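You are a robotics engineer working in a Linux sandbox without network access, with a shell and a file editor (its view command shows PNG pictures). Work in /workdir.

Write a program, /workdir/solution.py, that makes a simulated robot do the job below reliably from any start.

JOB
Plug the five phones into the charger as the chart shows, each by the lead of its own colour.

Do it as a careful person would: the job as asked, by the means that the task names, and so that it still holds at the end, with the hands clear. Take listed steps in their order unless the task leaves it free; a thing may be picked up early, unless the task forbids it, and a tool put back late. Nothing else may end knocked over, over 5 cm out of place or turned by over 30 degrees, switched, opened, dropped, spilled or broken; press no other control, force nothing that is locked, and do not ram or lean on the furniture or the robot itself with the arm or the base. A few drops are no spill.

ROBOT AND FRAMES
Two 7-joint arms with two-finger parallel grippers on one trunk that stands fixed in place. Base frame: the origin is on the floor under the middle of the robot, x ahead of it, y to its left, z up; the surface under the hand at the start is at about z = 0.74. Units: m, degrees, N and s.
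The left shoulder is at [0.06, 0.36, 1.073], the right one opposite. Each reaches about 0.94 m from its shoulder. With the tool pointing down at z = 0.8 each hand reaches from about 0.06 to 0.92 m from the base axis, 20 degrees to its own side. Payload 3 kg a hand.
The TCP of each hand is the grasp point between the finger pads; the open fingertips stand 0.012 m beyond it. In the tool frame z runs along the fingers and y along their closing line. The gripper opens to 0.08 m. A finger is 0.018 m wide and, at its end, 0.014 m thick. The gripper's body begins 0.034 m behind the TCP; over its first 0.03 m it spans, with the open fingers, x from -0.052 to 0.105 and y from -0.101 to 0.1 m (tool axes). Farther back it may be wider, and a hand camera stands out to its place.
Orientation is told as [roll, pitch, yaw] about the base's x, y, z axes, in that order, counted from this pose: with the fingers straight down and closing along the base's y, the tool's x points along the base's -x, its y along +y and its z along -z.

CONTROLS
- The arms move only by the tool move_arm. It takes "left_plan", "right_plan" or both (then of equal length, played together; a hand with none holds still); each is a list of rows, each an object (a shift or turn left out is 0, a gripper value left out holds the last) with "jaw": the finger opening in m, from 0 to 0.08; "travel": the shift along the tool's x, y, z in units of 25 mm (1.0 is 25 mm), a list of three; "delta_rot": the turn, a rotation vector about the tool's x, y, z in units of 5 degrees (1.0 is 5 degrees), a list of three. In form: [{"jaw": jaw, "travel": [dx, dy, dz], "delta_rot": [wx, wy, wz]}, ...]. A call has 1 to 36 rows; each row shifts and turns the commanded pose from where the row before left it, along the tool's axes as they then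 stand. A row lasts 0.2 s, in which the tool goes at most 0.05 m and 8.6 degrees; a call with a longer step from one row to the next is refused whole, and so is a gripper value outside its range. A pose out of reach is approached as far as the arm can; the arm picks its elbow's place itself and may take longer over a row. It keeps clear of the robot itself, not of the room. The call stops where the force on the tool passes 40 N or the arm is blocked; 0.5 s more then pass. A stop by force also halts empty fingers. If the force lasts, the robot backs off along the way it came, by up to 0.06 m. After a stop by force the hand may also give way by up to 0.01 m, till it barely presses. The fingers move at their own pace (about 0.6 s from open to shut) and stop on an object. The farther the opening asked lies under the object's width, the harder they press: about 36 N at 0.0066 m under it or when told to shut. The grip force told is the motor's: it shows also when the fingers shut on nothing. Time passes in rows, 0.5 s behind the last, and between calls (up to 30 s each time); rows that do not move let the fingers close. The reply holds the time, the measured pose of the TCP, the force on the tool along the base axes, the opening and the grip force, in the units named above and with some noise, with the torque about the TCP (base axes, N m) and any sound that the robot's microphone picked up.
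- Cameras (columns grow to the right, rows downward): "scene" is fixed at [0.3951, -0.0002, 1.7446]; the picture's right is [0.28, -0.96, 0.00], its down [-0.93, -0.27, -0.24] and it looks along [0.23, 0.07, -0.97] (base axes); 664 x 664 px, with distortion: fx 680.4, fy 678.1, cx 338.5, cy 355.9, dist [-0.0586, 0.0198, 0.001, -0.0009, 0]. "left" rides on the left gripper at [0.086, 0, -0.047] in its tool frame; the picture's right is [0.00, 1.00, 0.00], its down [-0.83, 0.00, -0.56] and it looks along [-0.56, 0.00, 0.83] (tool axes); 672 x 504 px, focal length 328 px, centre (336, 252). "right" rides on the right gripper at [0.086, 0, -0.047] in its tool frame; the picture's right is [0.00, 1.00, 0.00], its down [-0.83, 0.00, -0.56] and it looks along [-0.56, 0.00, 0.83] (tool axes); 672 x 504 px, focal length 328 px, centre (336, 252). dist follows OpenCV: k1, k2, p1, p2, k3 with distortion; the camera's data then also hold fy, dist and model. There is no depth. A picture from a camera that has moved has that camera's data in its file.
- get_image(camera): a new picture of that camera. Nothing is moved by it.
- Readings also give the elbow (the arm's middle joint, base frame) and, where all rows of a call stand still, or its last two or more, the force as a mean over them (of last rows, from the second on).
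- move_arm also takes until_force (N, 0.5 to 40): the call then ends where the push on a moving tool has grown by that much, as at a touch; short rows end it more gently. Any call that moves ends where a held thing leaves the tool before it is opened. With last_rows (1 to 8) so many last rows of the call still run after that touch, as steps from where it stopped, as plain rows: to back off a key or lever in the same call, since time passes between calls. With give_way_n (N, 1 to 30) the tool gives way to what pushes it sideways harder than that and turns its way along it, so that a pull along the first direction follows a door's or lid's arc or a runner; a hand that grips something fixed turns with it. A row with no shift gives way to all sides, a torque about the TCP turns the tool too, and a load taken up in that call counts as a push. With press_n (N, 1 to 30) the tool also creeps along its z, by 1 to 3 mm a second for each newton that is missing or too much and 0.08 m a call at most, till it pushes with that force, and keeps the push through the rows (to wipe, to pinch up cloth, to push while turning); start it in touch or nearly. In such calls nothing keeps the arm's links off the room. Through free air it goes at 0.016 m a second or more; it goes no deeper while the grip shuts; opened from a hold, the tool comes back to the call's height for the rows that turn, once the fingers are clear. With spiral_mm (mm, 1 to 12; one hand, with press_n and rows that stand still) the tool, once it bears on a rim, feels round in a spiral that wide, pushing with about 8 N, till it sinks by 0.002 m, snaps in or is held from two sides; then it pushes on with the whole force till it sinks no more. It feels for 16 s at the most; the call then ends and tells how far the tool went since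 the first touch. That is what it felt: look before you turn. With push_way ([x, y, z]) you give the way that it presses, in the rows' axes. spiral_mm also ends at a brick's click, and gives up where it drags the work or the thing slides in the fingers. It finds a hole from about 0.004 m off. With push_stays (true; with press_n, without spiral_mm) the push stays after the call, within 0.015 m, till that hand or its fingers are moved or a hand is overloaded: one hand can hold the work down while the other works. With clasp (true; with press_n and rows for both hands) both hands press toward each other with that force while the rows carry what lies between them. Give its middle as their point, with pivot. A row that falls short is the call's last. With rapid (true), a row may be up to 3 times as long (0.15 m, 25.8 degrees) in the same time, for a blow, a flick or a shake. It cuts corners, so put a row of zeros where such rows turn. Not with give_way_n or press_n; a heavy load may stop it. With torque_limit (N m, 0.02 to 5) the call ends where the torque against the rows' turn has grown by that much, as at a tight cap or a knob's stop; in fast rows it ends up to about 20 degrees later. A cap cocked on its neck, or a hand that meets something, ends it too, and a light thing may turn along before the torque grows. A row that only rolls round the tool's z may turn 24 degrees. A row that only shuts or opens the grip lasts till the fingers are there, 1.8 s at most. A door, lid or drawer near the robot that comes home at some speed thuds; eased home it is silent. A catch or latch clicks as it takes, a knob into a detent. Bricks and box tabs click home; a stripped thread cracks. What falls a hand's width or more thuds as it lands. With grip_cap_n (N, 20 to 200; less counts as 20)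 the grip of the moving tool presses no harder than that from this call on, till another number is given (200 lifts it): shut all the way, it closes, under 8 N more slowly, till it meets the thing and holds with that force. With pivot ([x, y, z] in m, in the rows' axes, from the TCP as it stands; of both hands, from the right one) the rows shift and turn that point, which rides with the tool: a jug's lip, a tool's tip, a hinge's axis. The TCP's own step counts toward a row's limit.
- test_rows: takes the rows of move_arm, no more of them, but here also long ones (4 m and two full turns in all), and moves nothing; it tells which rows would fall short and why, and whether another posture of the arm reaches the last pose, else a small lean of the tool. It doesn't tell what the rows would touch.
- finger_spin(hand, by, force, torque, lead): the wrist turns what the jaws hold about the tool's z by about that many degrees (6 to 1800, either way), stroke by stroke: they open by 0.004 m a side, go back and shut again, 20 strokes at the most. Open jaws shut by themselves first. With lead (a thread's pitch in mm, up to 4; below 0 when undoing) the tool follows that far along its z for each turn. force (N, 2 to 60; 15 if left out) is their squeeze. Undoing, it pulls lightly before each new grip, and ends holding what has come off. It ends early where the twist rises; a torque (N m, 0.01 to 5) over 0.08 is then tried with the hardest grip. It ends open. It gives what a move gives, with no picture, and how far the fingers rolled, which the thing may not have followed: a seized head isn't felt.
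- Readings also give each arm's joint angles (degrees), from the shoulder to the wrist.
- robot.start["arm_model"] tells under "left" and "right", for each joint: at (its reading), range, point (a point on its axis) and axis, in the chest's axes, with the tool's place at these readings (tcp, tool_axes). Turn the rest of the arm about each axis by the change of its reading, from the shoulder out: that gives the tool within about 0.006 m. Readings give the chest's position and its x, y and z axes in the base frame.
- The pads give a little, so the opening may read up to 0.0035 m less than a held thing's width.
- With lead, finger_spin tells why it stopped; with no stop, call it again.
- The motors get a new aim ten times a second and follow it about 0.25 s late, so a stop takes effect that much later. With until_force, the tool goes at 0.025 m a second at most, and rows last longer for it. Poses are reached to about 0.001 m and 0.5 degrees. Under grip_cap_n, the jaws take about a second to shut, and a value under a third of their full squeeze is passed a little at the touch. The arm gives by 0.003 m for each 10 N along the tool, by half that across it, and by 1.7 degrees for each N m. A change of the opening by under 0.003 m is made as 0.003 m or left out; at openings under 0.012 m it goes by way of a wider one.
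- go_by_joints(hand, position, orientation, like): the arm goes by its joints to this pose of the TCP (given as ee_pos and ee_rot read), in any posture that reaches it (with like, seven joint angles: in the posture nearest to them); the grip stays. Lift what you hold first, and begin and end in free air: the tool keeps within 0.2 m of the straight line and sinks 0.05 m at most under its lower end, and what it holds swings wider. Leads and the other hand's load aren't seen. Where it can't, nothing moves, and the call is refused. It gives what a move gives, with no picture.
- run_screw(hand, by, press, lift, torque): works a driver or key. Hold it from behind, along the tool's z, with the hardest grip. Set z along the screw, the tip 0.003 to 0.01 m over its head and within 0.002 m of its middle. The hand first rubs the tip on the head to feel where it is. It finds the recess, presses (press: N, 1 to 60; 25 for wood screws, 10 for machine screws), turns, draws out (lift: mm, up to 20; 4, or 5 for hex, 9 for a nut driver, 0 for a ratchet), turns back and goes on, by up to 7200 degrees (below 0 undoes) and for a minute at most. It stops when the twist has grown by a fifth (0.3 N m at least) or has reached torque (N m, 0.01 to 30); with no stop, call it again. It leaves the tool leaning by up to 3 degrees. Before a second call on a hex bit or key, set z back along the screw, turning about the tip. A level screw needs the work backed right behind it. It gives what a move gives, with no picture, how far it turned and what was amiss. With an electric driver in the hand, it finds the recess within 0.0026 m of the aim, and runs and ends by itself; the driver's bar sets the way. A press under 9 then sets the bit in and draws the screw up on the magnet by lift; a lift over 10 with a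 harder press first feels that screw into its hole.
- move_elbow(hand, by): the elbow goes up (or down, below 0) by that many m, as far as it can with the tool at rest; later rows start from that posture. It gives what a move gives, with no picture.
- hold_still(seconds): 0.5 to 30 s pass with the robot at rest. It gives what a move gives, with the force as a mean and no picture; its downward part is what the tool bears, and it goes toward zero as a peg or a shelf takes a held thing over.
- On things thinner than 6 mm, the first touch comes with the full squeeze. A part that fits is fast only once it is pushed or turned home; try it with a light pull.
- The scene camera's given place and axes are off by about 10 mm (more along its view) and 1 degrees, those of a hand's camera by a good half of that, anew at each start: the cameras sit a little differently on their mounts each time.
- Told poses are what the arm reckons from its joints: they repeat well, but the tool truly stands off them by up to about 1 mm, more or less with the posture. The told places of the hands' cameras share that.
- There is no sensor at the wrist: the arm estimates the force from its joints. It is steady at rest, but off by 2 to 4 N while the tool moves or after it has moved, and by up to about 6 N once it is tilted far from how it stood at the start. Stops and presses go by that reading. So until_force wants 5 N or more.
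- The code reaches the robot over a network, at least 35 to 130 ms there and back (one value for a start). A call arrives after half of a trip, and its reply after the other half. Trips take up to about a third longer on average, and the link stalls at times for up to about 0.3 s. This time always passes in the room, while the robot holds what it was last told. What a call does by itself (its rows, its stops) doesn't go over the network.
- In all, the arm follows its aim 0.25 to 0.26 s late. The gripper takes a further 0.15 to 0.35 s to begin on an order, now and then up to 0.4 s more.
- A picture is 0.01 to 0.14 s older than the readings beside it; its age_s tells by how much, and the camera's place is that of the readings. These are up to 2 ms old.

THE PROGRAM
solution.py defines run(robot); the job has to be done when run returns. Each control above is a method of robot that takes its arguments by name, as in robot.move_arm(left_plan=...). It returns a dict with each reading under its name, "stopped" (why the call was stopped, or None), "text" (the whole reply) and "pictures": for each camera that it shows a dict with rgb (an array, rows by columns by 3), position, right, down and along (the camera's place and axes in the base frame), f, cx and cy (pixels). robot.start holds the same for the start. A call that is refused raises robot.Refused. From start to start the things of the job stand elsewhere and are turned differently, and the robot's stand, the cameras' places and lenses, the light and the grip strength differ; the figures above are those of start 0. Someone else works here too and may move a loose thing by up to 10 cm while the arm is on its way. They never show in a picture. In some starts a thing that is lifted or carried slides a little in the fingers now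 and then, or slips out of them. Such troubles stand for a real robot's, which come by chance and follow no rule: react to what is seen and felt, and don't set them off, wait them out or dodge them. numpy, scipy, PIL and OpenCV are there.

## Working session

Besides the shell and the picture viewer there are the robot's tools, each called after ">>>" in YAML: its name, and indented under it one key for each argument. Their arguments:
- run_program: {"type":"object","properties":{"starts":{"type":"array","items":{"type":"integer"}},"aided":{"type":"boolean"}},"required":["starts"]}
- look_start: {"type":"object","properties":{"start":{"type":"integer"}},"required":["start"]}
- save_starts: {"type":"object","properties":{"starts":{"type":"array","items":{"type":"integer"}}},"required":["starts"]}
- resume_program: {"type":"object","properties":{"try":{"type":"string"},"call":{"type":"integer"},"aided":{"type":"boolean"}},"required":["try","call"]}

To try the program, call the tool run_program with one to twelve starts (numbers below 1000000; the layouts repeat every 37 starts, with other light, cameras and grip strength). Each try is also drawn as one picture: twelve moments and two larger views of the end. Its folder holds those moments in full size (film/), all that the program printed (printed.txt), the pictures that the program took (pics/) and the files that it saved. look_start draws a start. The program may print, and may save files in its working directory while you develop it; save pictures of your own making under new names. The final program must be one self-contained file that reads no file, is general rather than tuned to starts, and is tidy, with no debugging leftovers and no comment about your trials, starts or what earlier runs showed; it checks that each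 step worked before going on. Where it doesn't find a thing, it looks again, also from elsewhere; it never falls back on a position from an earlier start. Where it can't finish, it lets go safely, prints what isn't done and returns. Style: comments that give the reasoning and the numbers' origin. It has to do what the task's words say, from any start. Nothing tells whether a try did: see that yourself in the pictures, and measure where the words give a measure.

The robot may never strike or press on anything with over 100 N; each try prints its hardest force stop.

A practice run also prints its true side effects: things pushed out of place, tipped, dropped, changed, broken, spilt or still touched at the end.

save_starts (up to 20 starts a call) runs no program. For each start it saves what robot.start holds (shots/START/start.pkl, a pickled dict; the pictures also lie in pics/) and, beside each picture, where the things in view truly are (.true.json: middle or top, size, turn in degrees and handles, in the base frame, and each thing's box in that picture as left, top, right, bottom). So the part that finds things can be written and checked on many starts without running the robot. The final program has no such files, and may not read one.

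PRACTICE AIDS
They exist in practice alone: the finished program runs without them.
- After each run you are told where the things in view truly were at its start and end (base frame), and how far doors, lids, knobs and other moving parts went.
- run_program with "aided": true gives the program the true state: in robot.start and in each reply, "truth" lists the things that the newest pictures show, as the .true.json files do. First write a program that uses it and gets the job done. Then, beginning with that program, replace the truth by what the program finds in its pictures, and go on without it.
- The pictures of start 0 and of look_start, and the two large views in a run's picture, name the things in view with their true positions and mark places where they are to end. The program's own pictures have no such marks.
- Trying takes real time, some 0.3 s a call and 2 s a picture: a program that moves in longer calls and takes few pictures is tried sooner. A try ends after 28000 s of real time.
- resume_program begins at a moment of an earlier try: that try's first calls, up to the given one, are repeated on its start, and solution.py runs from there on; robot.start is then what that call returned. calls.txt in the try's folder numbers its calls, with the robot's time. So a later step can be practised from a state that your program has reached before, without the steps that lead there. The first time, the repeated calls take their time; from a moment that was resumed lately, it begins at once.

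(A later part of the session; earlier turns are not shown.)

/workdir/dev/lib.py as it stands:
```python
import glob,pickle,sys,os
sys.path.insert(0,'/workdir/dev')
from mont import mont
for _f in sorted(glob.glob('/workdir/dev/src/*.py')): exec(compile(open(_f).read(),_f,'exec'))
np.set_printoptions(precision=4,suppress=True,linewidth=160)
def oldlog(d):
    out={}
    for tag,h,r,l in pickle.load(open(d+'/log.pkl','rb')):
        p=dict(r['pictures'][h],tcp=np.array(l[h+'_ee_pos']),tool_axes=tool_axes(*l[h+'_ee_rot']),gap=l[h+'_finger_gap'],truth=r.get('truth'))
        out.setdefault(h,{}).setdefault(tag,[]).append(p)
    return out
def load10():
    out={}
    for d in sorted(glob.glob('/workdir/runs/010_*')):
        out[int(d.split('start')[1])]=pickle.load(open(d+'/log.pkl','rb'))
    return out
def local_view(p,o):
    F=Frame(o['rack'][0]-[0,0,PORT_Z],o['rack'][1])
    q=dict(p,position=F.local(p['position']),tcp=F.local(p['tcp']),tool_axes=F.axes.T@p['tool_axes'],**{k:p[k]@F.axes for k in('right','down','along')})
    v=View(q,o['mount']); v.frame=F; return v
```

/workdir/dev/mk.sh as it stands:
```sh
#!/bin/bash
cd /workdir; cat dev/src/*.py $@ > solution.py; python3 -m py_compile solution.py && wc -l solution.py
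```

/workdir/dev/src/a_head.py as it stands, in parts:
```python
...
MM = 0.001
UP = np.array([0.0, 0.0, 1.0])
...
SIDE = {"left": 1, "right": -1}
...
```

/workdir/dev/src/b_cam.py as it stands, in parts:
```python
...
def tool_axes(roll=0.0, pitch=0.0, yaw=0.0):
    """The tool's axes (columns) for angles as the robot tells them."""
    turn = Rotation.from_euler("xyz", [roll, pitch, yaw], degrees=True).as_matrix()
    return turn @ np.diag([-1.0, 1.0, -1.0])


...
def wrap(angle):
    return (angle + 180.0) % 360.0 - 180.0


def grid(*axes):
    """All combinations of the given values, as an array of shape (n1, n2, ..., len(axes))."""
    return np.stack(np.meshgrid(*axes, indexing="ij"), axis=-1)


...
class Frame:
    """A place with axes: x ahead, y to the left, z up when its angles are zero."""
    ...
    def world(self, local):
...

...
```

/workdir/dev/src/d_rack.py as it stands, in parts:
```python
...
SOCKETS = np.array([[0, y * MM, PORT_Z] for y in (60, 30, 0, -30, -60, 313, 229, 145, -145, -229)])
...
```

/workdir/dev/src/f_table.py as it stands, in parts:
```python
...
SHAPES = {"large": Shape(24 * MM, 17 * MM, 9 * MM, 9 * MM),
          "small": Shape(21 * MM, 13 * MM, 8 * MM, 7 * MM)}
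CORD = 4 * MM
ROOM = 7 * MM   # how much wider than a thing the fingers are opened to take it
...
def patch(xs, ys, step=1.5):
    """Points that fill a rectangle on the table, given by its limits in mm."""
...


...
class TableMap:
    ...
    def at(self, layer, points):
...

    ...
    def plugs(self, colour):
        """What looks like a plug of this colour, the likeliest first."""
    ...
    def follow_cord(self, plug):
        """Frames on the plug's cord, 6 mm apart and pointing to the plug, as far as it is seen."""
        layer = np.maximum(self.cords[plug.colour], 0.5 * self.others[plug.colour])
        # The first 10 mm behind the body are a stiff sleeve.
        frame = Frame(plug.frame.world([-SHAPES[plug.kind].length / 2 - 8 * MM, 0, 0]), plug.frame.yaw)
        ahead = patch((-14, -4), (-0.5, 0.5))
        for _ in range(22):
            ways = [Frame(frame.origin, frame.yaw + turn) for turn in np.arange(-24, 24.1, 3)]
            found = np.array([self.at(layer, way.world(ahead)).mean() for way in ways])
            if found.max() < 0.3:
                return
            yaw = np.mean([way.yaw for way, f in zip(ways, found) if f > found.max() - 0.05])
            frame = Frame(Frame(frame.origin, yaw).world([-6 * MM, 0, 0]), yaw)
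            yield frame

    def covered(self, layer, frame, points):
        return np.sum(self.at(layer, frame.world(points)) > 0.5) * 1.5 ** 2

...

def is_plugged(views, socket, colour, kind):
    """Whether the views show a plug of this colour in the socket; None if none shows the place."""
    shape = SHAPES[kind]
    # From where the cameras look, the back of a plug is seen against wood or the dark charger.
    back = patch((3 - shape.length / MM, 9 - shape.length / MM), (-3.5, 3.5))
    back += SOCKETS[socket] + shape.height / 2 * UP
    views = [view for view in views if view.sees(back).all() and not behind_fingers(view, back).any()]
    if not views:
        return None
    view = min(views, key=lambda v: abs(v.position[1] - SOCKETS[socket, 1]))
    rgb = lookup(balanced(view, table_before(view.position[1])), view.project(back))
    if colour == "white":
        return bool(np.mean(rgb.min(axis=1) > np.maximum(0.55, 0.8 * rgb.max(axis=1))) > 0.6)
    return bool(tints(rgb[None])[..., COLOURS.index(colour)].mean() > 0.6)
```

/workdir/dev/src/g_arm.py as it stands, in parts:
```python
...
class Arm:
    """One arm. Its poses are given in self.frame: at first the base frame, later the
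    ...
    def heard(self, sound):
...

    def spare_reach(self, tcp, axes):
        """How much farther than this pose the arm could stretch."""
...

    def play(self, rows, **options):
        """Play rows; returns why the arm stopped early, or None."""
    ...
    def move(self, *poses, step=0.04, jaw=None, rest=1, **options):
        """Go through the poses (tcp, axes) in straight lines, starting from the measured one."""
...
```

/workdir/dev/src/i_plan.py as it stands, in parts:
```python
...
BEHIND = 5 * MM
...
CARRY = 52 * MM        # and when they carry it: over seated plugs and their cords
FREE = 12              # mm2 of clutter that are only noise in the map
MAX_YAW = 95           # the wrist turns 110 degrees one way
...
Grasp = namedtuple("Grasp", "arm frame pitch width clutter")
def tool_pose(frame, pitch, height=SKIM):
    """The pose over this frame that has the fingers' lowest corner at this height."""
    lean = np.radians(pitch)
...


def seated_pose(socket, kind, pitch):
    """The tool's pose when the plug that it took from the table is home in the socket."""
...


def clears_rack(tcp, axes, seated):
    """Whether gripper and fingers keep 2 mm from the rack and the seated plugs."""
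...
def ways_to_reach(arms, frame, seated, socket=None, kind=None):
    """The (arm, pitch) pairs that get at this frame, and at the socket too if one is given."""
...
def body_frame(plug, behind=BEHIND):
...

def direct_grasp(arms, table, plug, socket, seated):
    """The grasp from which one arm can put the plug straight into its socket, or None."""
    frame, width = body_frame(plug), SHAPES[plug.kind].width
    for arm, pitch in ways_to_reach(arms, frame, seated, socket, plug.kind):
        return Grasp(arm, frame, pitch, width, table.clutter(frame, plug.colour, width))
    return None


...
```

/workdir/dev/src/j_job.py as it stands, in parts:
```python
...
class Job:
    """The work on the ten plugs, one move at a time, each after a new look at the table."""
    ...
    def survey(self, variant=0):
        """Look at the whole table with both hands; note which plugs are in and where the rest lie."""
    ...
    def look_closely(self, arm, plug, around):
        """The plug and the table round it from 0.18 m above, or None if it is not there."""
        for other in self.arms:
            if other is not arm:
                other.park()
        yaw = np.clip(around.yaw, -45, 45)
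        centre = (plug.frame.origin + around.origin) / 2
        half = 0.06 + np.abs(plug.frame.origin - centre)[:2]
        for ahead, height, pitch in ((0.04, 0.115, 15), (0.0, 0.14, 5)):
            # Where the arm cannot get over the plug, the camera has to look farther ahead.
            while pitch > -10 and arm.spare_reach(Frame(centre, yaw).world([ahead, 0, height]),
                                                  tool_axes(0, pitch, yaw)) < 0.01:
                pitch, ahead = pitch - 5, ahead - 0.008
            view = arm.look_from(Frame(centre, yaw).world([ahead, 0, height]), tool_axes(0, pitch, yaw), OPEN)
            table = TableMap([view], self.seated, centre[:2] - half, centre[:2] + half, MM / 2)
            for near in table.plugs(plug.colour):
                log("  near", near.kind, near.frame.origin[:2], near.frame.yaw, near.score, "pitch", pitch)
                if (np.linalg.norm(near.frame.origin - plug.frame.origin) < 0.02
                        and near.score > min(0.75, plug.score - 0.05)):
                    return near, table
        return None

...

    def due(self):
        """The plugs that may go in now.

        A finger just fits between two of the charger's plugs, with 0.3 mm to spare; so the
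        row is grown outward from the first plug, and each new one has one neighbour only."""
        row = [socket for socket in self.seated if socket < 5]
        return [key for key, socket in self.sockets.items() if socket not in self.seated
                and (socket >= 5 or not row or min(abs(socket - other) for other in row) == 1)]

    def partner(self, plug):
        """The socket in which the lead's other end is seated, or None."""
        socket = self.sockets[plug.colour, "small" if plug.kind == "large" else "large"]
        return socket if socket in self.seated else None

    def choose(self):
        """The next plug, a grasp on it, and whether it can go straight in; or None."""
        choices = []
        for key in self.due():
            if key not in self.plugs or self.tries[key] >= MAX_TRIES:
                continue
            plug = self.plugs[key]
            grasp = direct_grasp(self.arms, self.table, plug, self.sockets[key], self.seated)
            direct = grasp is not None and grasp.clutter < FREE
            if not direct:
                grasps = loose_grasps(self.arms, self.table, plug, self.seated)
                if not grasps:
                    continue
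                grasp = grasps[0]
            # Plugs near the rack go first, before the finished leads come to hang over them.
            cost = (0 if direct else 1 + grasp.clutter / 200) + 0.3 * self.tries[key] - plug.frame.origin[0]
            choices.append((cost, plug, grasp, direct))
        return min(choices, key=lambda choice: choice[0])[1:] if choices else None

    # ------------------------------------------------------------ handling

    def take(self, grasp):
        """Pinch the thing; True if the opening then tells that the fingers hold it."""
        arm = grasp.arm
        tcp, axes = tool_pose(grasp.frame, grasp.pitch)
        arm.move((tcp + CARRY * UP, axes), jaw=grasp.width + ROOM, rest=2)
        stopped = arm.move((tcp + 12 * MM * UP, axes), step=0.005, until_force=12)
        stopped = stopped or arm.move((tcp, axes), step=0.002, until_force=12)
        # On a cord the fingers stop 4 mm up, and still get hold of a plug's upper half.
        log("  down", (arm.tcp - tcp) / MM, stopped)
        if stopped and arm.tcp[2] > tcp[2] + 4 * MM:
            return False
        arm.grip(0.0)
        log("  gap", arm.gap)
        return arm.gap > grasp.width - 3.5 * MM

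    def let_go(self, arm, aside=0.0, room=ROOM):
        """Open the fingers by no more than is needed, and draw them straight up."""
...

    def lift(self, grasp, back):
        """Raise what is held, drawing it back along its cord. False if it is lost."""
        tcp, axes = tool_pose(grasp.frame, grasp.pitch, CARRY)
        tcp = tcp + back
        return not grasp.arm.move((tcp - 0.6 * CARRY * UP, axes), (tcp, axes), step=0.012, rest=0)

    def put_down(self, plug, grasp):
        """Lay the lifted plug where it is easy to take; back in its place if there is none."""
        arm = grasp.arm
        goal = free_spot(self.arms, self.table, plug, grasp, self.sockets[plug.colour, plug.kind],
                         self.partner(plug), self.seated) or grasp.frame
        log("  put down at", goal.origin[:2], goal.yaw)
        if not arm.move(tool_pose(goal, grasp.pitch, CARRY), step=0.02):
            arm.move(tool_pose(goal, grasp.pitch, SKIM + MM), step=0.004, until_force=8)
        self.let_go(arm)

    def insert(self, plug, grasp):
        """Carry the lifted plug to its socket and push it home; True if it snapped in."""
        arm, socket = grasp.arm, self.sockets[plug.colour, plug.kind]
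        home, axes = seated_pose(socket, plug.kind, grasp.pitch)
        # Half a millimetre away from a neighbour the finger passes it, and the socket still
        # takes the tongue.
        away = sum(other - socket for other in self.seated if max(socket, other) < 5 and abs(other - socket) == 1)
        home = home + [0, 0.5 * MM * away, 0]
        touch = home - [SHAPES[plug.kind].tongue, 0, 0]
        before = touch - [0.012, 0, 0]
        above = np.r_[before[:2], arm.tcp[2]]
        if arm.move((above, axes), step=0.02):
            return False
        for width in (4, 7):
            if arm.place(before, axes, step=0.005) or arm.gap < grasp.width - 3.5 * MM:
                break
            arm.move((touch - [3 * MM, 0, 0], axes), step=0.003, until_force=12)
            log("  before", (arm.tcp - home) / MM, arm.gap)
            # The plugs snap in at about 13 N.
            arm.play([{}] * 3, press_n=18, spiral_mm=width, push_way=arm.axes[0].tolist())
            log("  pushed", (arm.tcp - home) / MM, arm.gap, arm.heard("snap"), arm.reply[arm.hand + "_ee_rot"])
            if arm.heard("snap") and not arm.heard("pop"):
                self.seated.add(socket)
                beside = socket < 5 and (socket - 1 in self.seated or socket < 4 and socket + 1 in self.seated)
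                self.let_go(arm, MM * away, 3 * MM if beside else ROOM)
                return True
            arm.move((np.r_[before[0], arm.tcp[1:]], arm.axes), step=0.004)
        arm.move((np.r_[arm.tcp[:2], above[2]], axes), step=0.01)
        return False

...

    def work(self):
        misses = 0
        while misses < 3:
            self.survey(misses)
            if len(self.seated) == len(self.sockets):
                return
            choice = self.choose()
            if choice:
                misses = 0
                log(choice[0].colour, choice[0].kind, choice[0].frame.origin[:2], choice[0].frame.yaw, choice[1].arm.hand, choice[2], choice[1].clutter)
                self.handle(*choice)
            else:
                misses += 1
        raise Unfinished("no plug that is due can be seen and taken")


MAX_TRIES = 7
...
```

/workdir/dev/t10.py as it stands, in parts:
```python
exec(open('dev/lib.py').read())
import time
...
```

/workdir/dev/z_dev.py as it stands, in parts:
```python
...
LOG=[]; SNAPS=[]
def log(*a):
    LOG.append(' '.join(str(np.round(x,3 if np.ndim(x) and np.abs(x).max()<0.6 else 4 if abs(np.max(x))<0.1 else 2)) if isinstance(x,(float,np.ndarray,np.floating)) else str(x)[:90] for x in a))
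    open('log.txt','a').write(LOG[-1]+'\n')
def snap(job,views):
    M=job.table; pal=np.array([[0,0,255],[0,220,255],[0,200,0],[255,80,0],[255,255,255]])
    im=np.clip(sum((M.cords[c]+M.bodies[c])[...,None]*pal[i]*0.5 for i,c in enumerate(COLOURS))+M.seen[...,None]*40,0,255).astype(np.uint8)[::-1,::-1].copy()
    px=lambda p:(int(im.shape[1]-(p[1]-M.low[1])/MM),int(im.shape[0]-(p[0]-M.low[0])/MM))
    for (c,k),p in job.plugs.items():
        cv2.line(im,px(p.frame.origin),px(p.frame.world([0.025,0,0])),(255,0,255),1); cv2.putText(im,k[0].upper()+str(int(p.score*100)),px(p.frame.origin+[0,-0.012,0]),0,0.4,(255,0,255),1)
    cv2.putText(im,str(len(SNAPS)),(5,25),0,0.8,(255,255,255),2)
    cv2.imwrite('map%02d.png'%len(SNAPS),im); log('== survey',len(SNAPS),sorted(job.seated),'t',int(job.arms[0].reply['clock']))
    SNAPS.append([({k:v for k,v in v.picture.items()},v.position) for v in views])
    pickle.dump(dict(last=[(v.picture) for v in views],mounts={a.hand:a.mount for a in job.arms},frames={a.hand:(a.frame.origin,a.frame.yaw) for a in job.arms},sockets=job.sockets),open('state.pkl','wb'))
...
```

View /workdir/v/a.png

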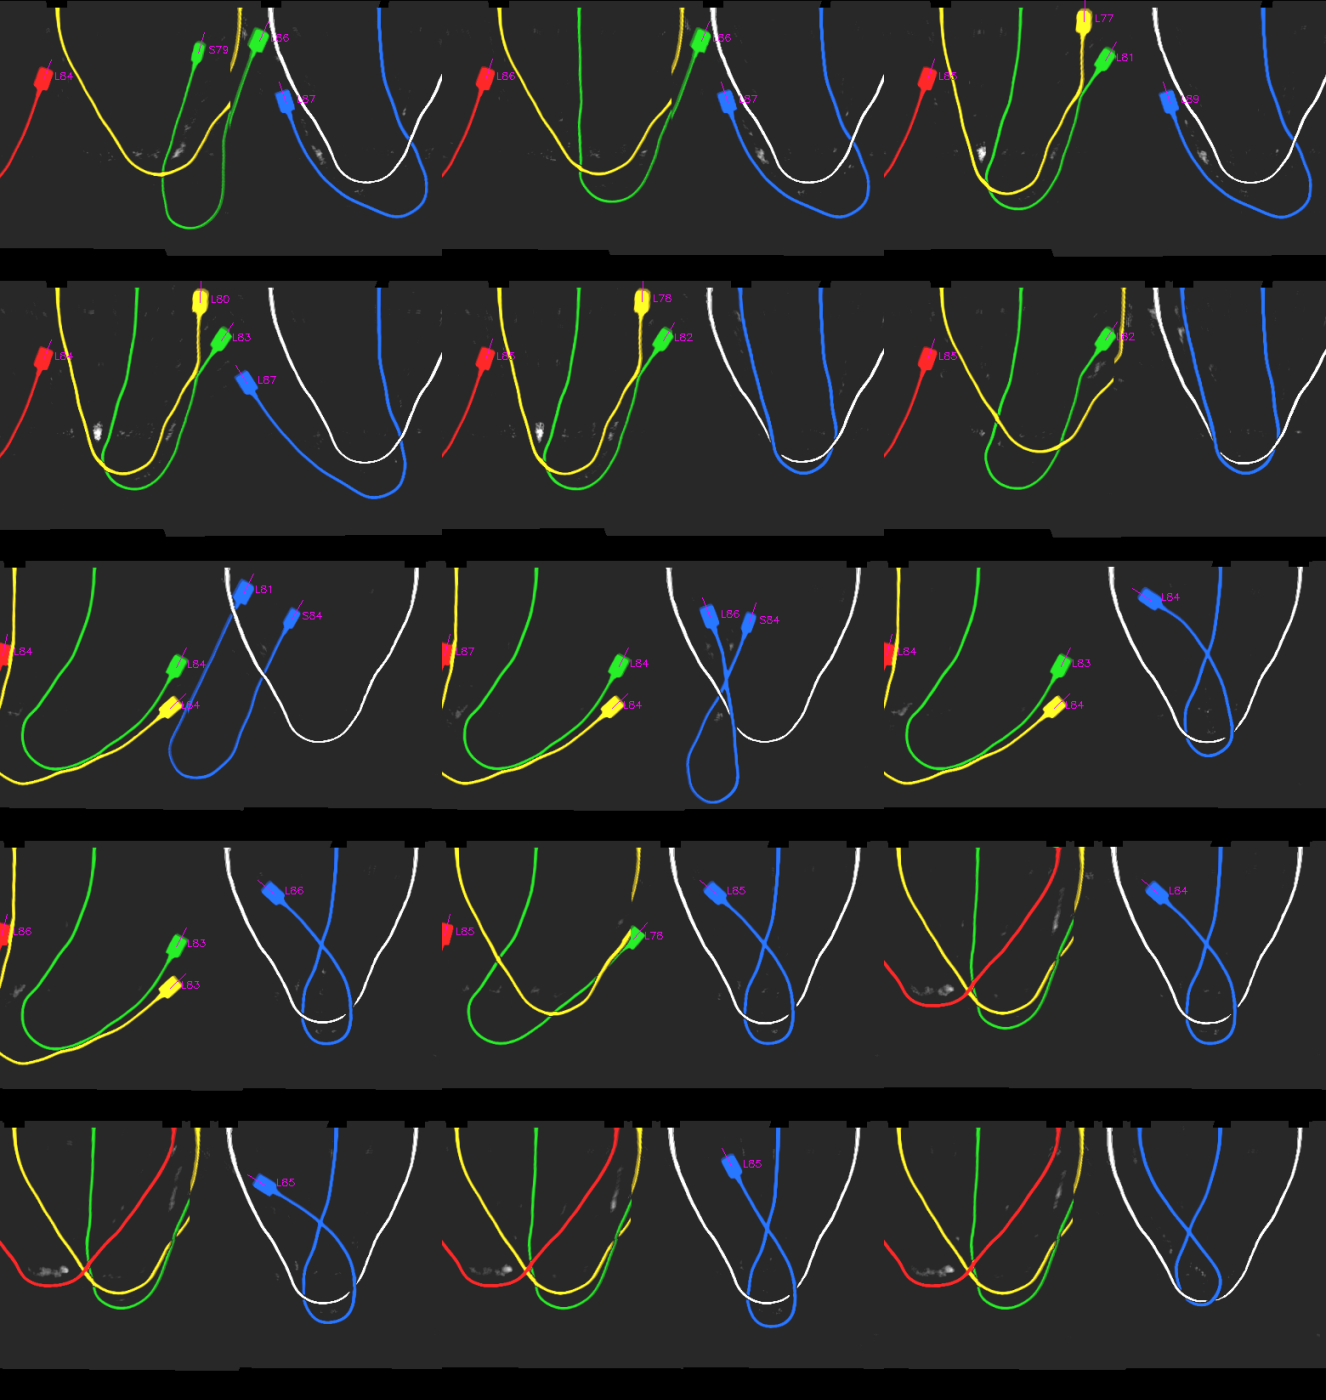

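```bash
cd /workdir; python3 - <<'E'
p='dev/src/f_table.py'; s=open(p).read()
s=s.replace("for _ in range(22):","for _ in range(40):")
a=s.index("    def covered"); b=s.index("\n\ndef is_plugged")
s=s[:a]+'''    def in_the_way(self, plug):
        """Where anything lies but this plug and the first stretch of its cord."""
        mine = np.zeros(self.seen.shape, np.uint8)
        line = [plug.frame.world([8 * MM, 0, 0])] + [frame.origin for frame in self.follow_cord(plug)]
        line = np.int32((np.array(line)[:, 1::-1] - self.low[::-1]) / self.cell)
        # A slanting view smears a plug to 28 mm across, and its cord to 12.
        cv2.polylines(mine, [line], False, 1, round(12 * MM / self.cell))
        ends = plug.frame.world([[-0.01, 0, 0], [0.01, 0, 0]])[:, 1::-1]
        cv2.polylines(mine, [np.int32((ends - self.low[::-1]) / self.cell)], False, 1, round(28 * MM / self.cell))
        return np.maximum(self.others[plug.colour], self.cords[plug.colour] * (1 - mine))

    def clutter(self, layer, frame, width, margin=0):
        """The area (mm2) of the layer on and beside a thing this wide, where fingers of
        18 by 14 mm would come down, or within margin (mm) of that."""
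        outer = (width + ROOM) / 2 / MM + 15 + margin
        points = patch((-10 - margin, 13 + margin), (-outer, outer))
        # What lies under a finger is only pressed on; what lies between them gets pinched.
        weights = np.where(abs(points[:, 1]) < (width + ROOM) / 2 + 3 * MM, 3, 1)
        return np.sum(weights * (self.at(layer, frame.world(points)) > 0.5)) * 1.5 ** 2
'''+s[b:]
open(p,'w').write(s)

p='dev/src/i_plan.py'; s=open(p).read()
s=s[:s.index("def direct_grasp")]+'''def blocks(place, socket):
    """Whether a plug at this place would end up under the cord that comes out of the socket."""
    return place[0] > -0.11 and abs(place[1] - SOCKETS[socket, 1]) < 0.04


def direct_grasp(arms, table, plug, socket, seated):
    """The grasp from which one arm can put the plug straight into its socket, or None."""
    frame, width = body_frame(plug), SHAPES[plug.kind].width
    ways = ways_to_reach(arms, frame, seated, socket, plug.kind)
    clutter = table.clutter(table.in_the_way(plug), frame, width)
    return Grasp(ways[0][0], frame, ways[0][1], width, clutter) if ways and clutter < FREE else None


def loose_grasp(arms, table, plug, seated):
    """A grasp that is good enough to move the plug to a better place, or None: on its
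    body or on its cord, as near to the body as the clutter lets it be."""
    holds = [(body_frame(plug, behind), SHAPES[plug.kind].width) for behind in (BEHIND, -4 * MM, 10 * MM)]
    holds += [(frame, CORD) for frame in table.follow_cord(plug)]
    layer = np.maximum(table.in_the_way(plug), 1 - table.seen)
    grasps = []
    for rank, (frame, width) in enumerate(holds):
        # The fingers are alike, so a thing that points backward is taken the other way round.
        frame = Frame(frame.origin, wrap(2 * frame.yaw) / 2)
        for arm, pitch in ways_to_reach(arms, frame, seated)[:1]:
            clutter = table.clutter(layer, frame, width)
            grasps.append((clutter + 8 * rank, Grasp(arm, frame, pitch, width, clutter)))
    return min(grasps, key=lambda pair: pair[0])[1] if grasps else None


def free_spot(arms, table, plug, grasp, socket, partner, seated):
    """Where to put the held thing down, so that the plug lies free and one arm reaches
    both it and its socket. partner is the socket that holds the lead's other end, or None.

    The cord is springy and sets the plug's heading itself, so the hand does not turn it."""
    width, now = SHAPES[plug.kind].width, body_frame(plug)
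    layer = table.in_the_way(plug)
    root = ([now] + list(table.follow_cord(plug))[:18])[-1].world([-0.01, 0, 0])
    spots = []
    # Nearer to the rack the gripper has no room; farther off, the table ends.
    for place in grid(np.arange(-0.23, -0.06, 0.012), np.arange(-0.28, 0.42, 0.012), [0.0]).reshape(-1, 3):
        shift = place - now.origin
        distance = np.linalg.norm(shift)
        # The cord is 0.4 m long; up to 0.3 m from its other end it stays slack.
        taut = partner is not None and np.linalg.norm(place - SOCKETS[partner]) > 0.30
        if not 0.025 < distance < 0.3 or taut or grasp.frame.origin[0] + shift[0] < -0.29:
            continue
        # The plug swings with the line from a point farther down its cord.
        swing = wrap(bearing(place - root) - bearing(now.origin - root))
        spot = Frame(place, wrap(now.yaw + np.clip(swing, -45, 45)))
        cost = (table.clutter(layer, spot, width) + 0.3 * table.clutter(layer, spot, width, 10)
                + 600 * distance + 2 * max(abs(spot.yaw) - 30, 0)
                + 150 * any(blocks(place, other) for other in range(10) if other not in seated | {socket}))
        spots.append((cost, spot, Frame(grasp.frame.origin + shift, grasp.frame.yaw)))
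    for _, spot, goal in sorted(spots, key=lambda entry: entry[0]):
        pose = tool_pose(goal, grasp.pitch)
        if grasp.arm.spare_reach(*pose) < 0.01 or not clears_rack(*pose, seated):
            continue
        # It may spring 15 mm ahead and turn by 15 degrees when it is let go.
        yaws = np.clip(spot.yaw + np.array([-15, 15]), -75, 75)
        if all(ways_to_reach(arms, Frame(spot.origin + [0.015, 0, 0], yaw), seated, socket, plug.kind)
               for yaw in yaws):
            return goal
    return None
'''
open(p,'w').write(s)

p='dev/src/b_cam.py'; s=open(p).read()
s=s.replace("def grid(*axes):",'''def bearing(v):
    return np.degrees(np.arctan2(v[1], v[0]))


def grid(*axes):''')
open(p,'w').write(s)

p='dev/src/j_job.py'; s=open(p).read()
s=s.replace("half = 0.06 + np.abs","half = 0.10 + np.abs")
a=s.index("    def due(self)"); b=s.index("    def partner")
s=s[:a]+'''    def fits(self, socket):
        """Whether a plug may go into this socket now.

        A finger just fits between two of the charger's plugs, with 0.3 mm to spare; so the
        row is grown outward from the first plug, and each new one has one neighbour only."""
        row = [other for other in self.seated if other < 5]
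        return socket not in self.seated and (
            socket >= 5 or not row or min(abs(socket - other) for other in row) == 1)

    def buried(self, socket):
        """The loose plugs of other leads that a cord from this socket would hang over."""
        colour = next(colour for (colour, _), other in self.sockets.items() if other == socket)
        return [plug for plug in self.plugs.values()
                if plug.colour != colour and blocks(plug.frame.origin, socket)]

    def burials(self, socket):
        """The fewest plugs that must be moved aside if the row goes on with this socket."""
        if socket >= 5:
            return 0
        row = {other for other in self.seated if other < 5} | {socket}
        under = {port: [self.sockets[plug.colour, plug.kind] for plug in self.buried(port)] for port in range(5)}
        counts = []
        for rest in itertools.permutations(set(range(5)) - row):
            order = (socket,) + rest
            if all(row & {port - 1, port + 1} or set(order[:i]) & {port - 1, port + 1}
                   for i, port in enumerate(order) if i):
                counts.append(len({other for i, port in enumerate(order)
                                   for other in under[port] if other in order[i + 1:]}))
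        return min(counts, default=0)

'''+s[b:]
a=s.index("    def choose(self)"); b=s.index("    # ------------------------------------------------------------ handling")
s=s[:a]+'''    def choose(self):
        """The next plug, a grasp on it, and whether it is to go in; None if there is none."""
        choices = []
        for key, plug in self.plugs.items():
            socket = self.sockets[key]
            if not self.fits(socket) or self.tries[key] >= MAX_TRIES:
                continue
            # Plugs near the rack go first, before finished leads come to hang over them.
            cost = 1.5 * self.burials(socket) + 0.3 * self.tries[key] - plug.frame.origin[0]
            grasp = direct_grasp(self.arms, self.table, plug, socket, self.seated)
            if grasp is None:
                grasp = loose_grasp(self.arms, self.table, plug, self.seated)
                if grasp:
                    choices.append((cost + 0.5 + grasp.clutter / 200, plug, grasp, False))
                continue
            buried = [other for other in self.buried(socket) if self.tries[other.colour, other.kind] < 2]
            choices.append((cost + 3 * len(buried), plug, grasp, True))
            for other in buried:
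                aside = loose_grasp(self.arms, self.table, other, self.seated)
                if aside:
                    choices.append((cost + 1 + aside.clutter / 200, other, aside, False))
        return min(choices, key=lambda choice: choice[0])[1:] if choices else None

'''+s[b:]
a=s.index("    def insert(self"); b=s.index("    def work(self)")
s=s[:a]+'''    def approach(self, arm, before, touch, axes, offsets):
        """Bring the tongue to 2 mm before the socket. The hand goes in a little to one
        side, lest a finger catch on the back of a neighbour, and then slides into line."""
        for offset in offsets:
            aside = np.array([0, offset, 0])
            if arm.place(before + aside, axes, step=0.005):
                return False
            if not arm.move((touch + aside - [2 * MM, 0, 0], axes), step=0.002, until_force=10):
                if offset:
                    arm.move((touch - [2 * MM, 0, 0], axes), step=0.001, rest=2)
                return True
            log("  caught", (arm.tcp - touch) / MM)
            # Stopped this near, it is the tongue that has touched.
            if arm.tcp[0] > touch[0] - 4 * MM:
                return True
        return False

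    def push_home(self, arm, home):
        """Push till the plug snaps in: straight, and feeling round only if it stands on the rim."""
        def push(force, **options):
            arm.play([{}] * 3, press_n=force, push_way=arm.axes[0].tolist(), **options)
            log("  pushed", force, *options.values(), (arm.tcp - home) / MM, arm.heard("snap"), arm.reply[arm.hand + "_ee_rot"])
            return arm.heard("snap") and not arm.heard("pop")

        # The catch lies 3 mm before the end and takes 13 N, and friction adds to that.
        if push(22):
            return True
        if arm.tcp[0] < home[0] - 5 * MM and push(18, spiral_mm=4):
            return True
        return arm.tcp[0] > home[0] - 5 * MM and push(30)

    def insert(self, plug, grasp):
        """Carry the lifted plug to its socket and push it home; True if it snapped in."""
        arm, socket = grasp.arm, self.sockets[plug.colour, plug.kind]
        home, axes = seated_pose(socket, plug.kind, grasp.pitch)
        touch = home - [SHAPES[plug.kind].tongue, 0, 0]
        before = touch - [0.012, 0, 0]
        above = np.r_[before[:2], arm.tcp[2]]
        beside = [other for other in self.seated if max(socket, other) < 5 and abs(other - socket) == 1]
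        away = sum(other - socket for other in beside)
        # A seated plug can swing by 4 degrees, which is 2 mm at its back.
        offsets = [3 * away, 4.5 * away] if away else [0, 1, -1, 2, -2] if beside else [0]
        if arm.move((above, axes), step=0.02):
            return False
        if self.approach(arm, before, touch, axes, np.array(offsets) * MM):
            log("  before", (arm.tcp - home) / MM, arm.gap)
            if arm.gap > grasp.width - 3.5 * MM and self.push_home(arm, home):
                self.seated.add(socket)
                self.let_go(arm, MM * away, 3 * MM if beside else ROOM)
                return True
        arm.move((np.r_[before[0], arm.tcp[1:]], arm.axes), (above, axes), step=0.005)
        return False

    def handle(self, plug, grasp, direct):
        """One move: put the plug in, or else lay it where that can be done later."""
        arm = grasp.arm
        self.tries[plug.colour, plug.kind] += 1
        seen = self.look_closely(arm, plug, grasp.frame)
        if seen is None:
            return
        plug, table = seen
        socket = self.sockets[plug.colour, plug.kind]
        grasp = None
        if self.fits(socket) and (direct or not self.buried(socket) and not self.burials(socket)):
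            grasp = direct_grasp([arm], table, plug, socket, self.seated)
        direct = grasp is not None
        grasp = grasp or loose_grasp([arm], table, plug, self.seated)
        if grasp is None:
            return
        log("  grasp", direct, grasp.frame.origin[:2], grasp.pitch, grasp.width, grasp.clutter)
        if not self.take(grasp):
            self.let_go(arm)
            return
        nose = plug.frame.world([SHAPES[plug.kind].length / 2 + SHAPES[plug.kind].tongue, 0, 0])
        back = np.array([min(0.0, -0.015 - nose[0]), 0, 0])
        # A plug that goes in is lifted over everything; one that is moved is drawn out
        # from under what lies on it.
        if not self.lift(grasp, back, CARRY if direct else DRAG):
            self.let_go(arm)
        elif not (direct and self.insert(plug, grasp)):
            self.put_down(plug, grasp)

'''+s[b:]
s=s.replace('''        return arm.gap > grasp.width - 3.5 * MM

    def let_go''','''        # The pads give by 1 to 2 mm; a wider gap has another cord in it.
        return grasp.width - 3.5 * MM < arm.gap < grasp.width - 0.2 * MM

    def let_go''')
s=s.replace('''    def lift(self, grasp, back):
        """Raise what is held, drawing it back along its cord. False if it is lost."""
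        tcp, axes = tool_pose(grasp.frame, grasp.pitch, CARRY)
        tcp = tcp + back
        return not grasp.arm.move((tcp - 0.6 * CARRY * UP, axes), (tcp, axes), step=0.012, rest=0)
''','''    def lift(self, grasp, back, height):
        """Raise what is held, drawing it back from the rack. False if it is lost."""
        tcp, axes = tool_pose(grasp.frame, grasp.pitch, height)
        tcp = tcp + back
        return not grasp.arm.move((tcp - 0.6 * height * UP, axes), (tcp, axes), step=0.012, rest=0)
''')
s=s.replace('''        if not arm.move(tool_pose(goal, grasp.pitch, CARRY), step=0.02):
''','''        if not arm.move((np.r_[goal.origin[:2], arm.tcp[2]], tool_axes(0, grasp.pitch, goal.yaw)), step=0.012):
''')
open(p,'w').write(s)
p='dev/src/i_plan.py'; s=open(p).read()
s=s.replace("FREE = 12 ","DRAG = 14 * MM         # and when they only move it: over the plugs on the table\nFREE = 15 ")
open(p,'w').write(s)
E
dev/mk.sh dev/z_dev.py; python3 - <<'E'
exec(open('dev/lib.py').read()); exec(open('dev/z_dev.py').read().split('def snap')[0].replace("open('log.txt','a').write(LOG[-1]+'\\n')","print(LOG[-1])"))
import time
D=load10()
class R: pass
for s in D:
    r=R(); r.start=pickle.load(open('shots/%d/start.pkl'%(s%37),'rb'))
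    arms=[Arm(r,h) for h in SIDE]
    vs=[local_view(D[s][a.hand]['survey'],D[s][a.hand]) for a in arms]
    for a,v in zip(arms,vs): a.frame=v.frame; a.look_from=lambda *x,v=v:v
    so={(c,'large' if i<5 else 'small'):i for i,c in enumerate('red green yellow white blue red yellow green blue white'.split())}
    snap=lambda *a:0
    j=Job(arms,so); t=time.time(); j.survey(); t1=time.time(); c=j.choose(); t2=time.time()
    g=loose_grasp(arms,j.table,c[0],set()); f=free_spot(arms,j.table,c[0],g,so[c[0].colour,c[0].kind],None,set()); t3=time.time()
    print(s,c[0].colour,c[0].kind,c[2],[j.burials(i) for i in range(5)],g.frame.origin[:2].round(3),f.origin[:2].round(3),np.round([t1-t,t2-t1,t3-t2],1))
E
```

```text
1191 solution.py
11 yellow small True [1, 0, 0, 0, 0] [-0.021  0.25 ] [-0.062  0.248] [1.9 0.5 0.3]
12 green large True [0, 0, 1, 1, 1] [-0.081 -0.011] [-0.122 -0.004] [1.6 0.4 0.3]
2 white small True [1, 1, 1, 1, 0] [-0.073 -0.274] [-0.098 -0.28 ] [1.5 0.6 0.2]
3 white small True [0, 0, 1, 1, 1] [-0.037 -0.255] [-0.062 -0.244] [1.6 0.7 0.2]
4 yellow small True [2, 1, 1, 0, 0] [-0.051  0.244] [-0.074  0.26 ] [1.5 0.8 0.3]
47 blue large True [1, 1, 1, 1, 0] [-0.051 -0.03 ] [-0.122 -0.064] [1.5 0.5 0.3]
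5 yellow small True [1, 1, 2, 2, 1] [-0.053  0.19 ] [-0.086  0.188] [1.5 0.7 0.3]
6 yellow small True [0, 0, 0, 0, 0] [-0.04  0.25] [-0.062  0.236] [1.6 0.5 0.3]
7 red small True [1, 1, 2, 2, 1] [-0.059  0.333] [-0.086  0.332] [1.5 0.7 0.2]
8 red small True [2, 1, 1, 1, 0] [-0.134  0.344] [-0.11   0.356] [1.6 0.6 0.2]
```

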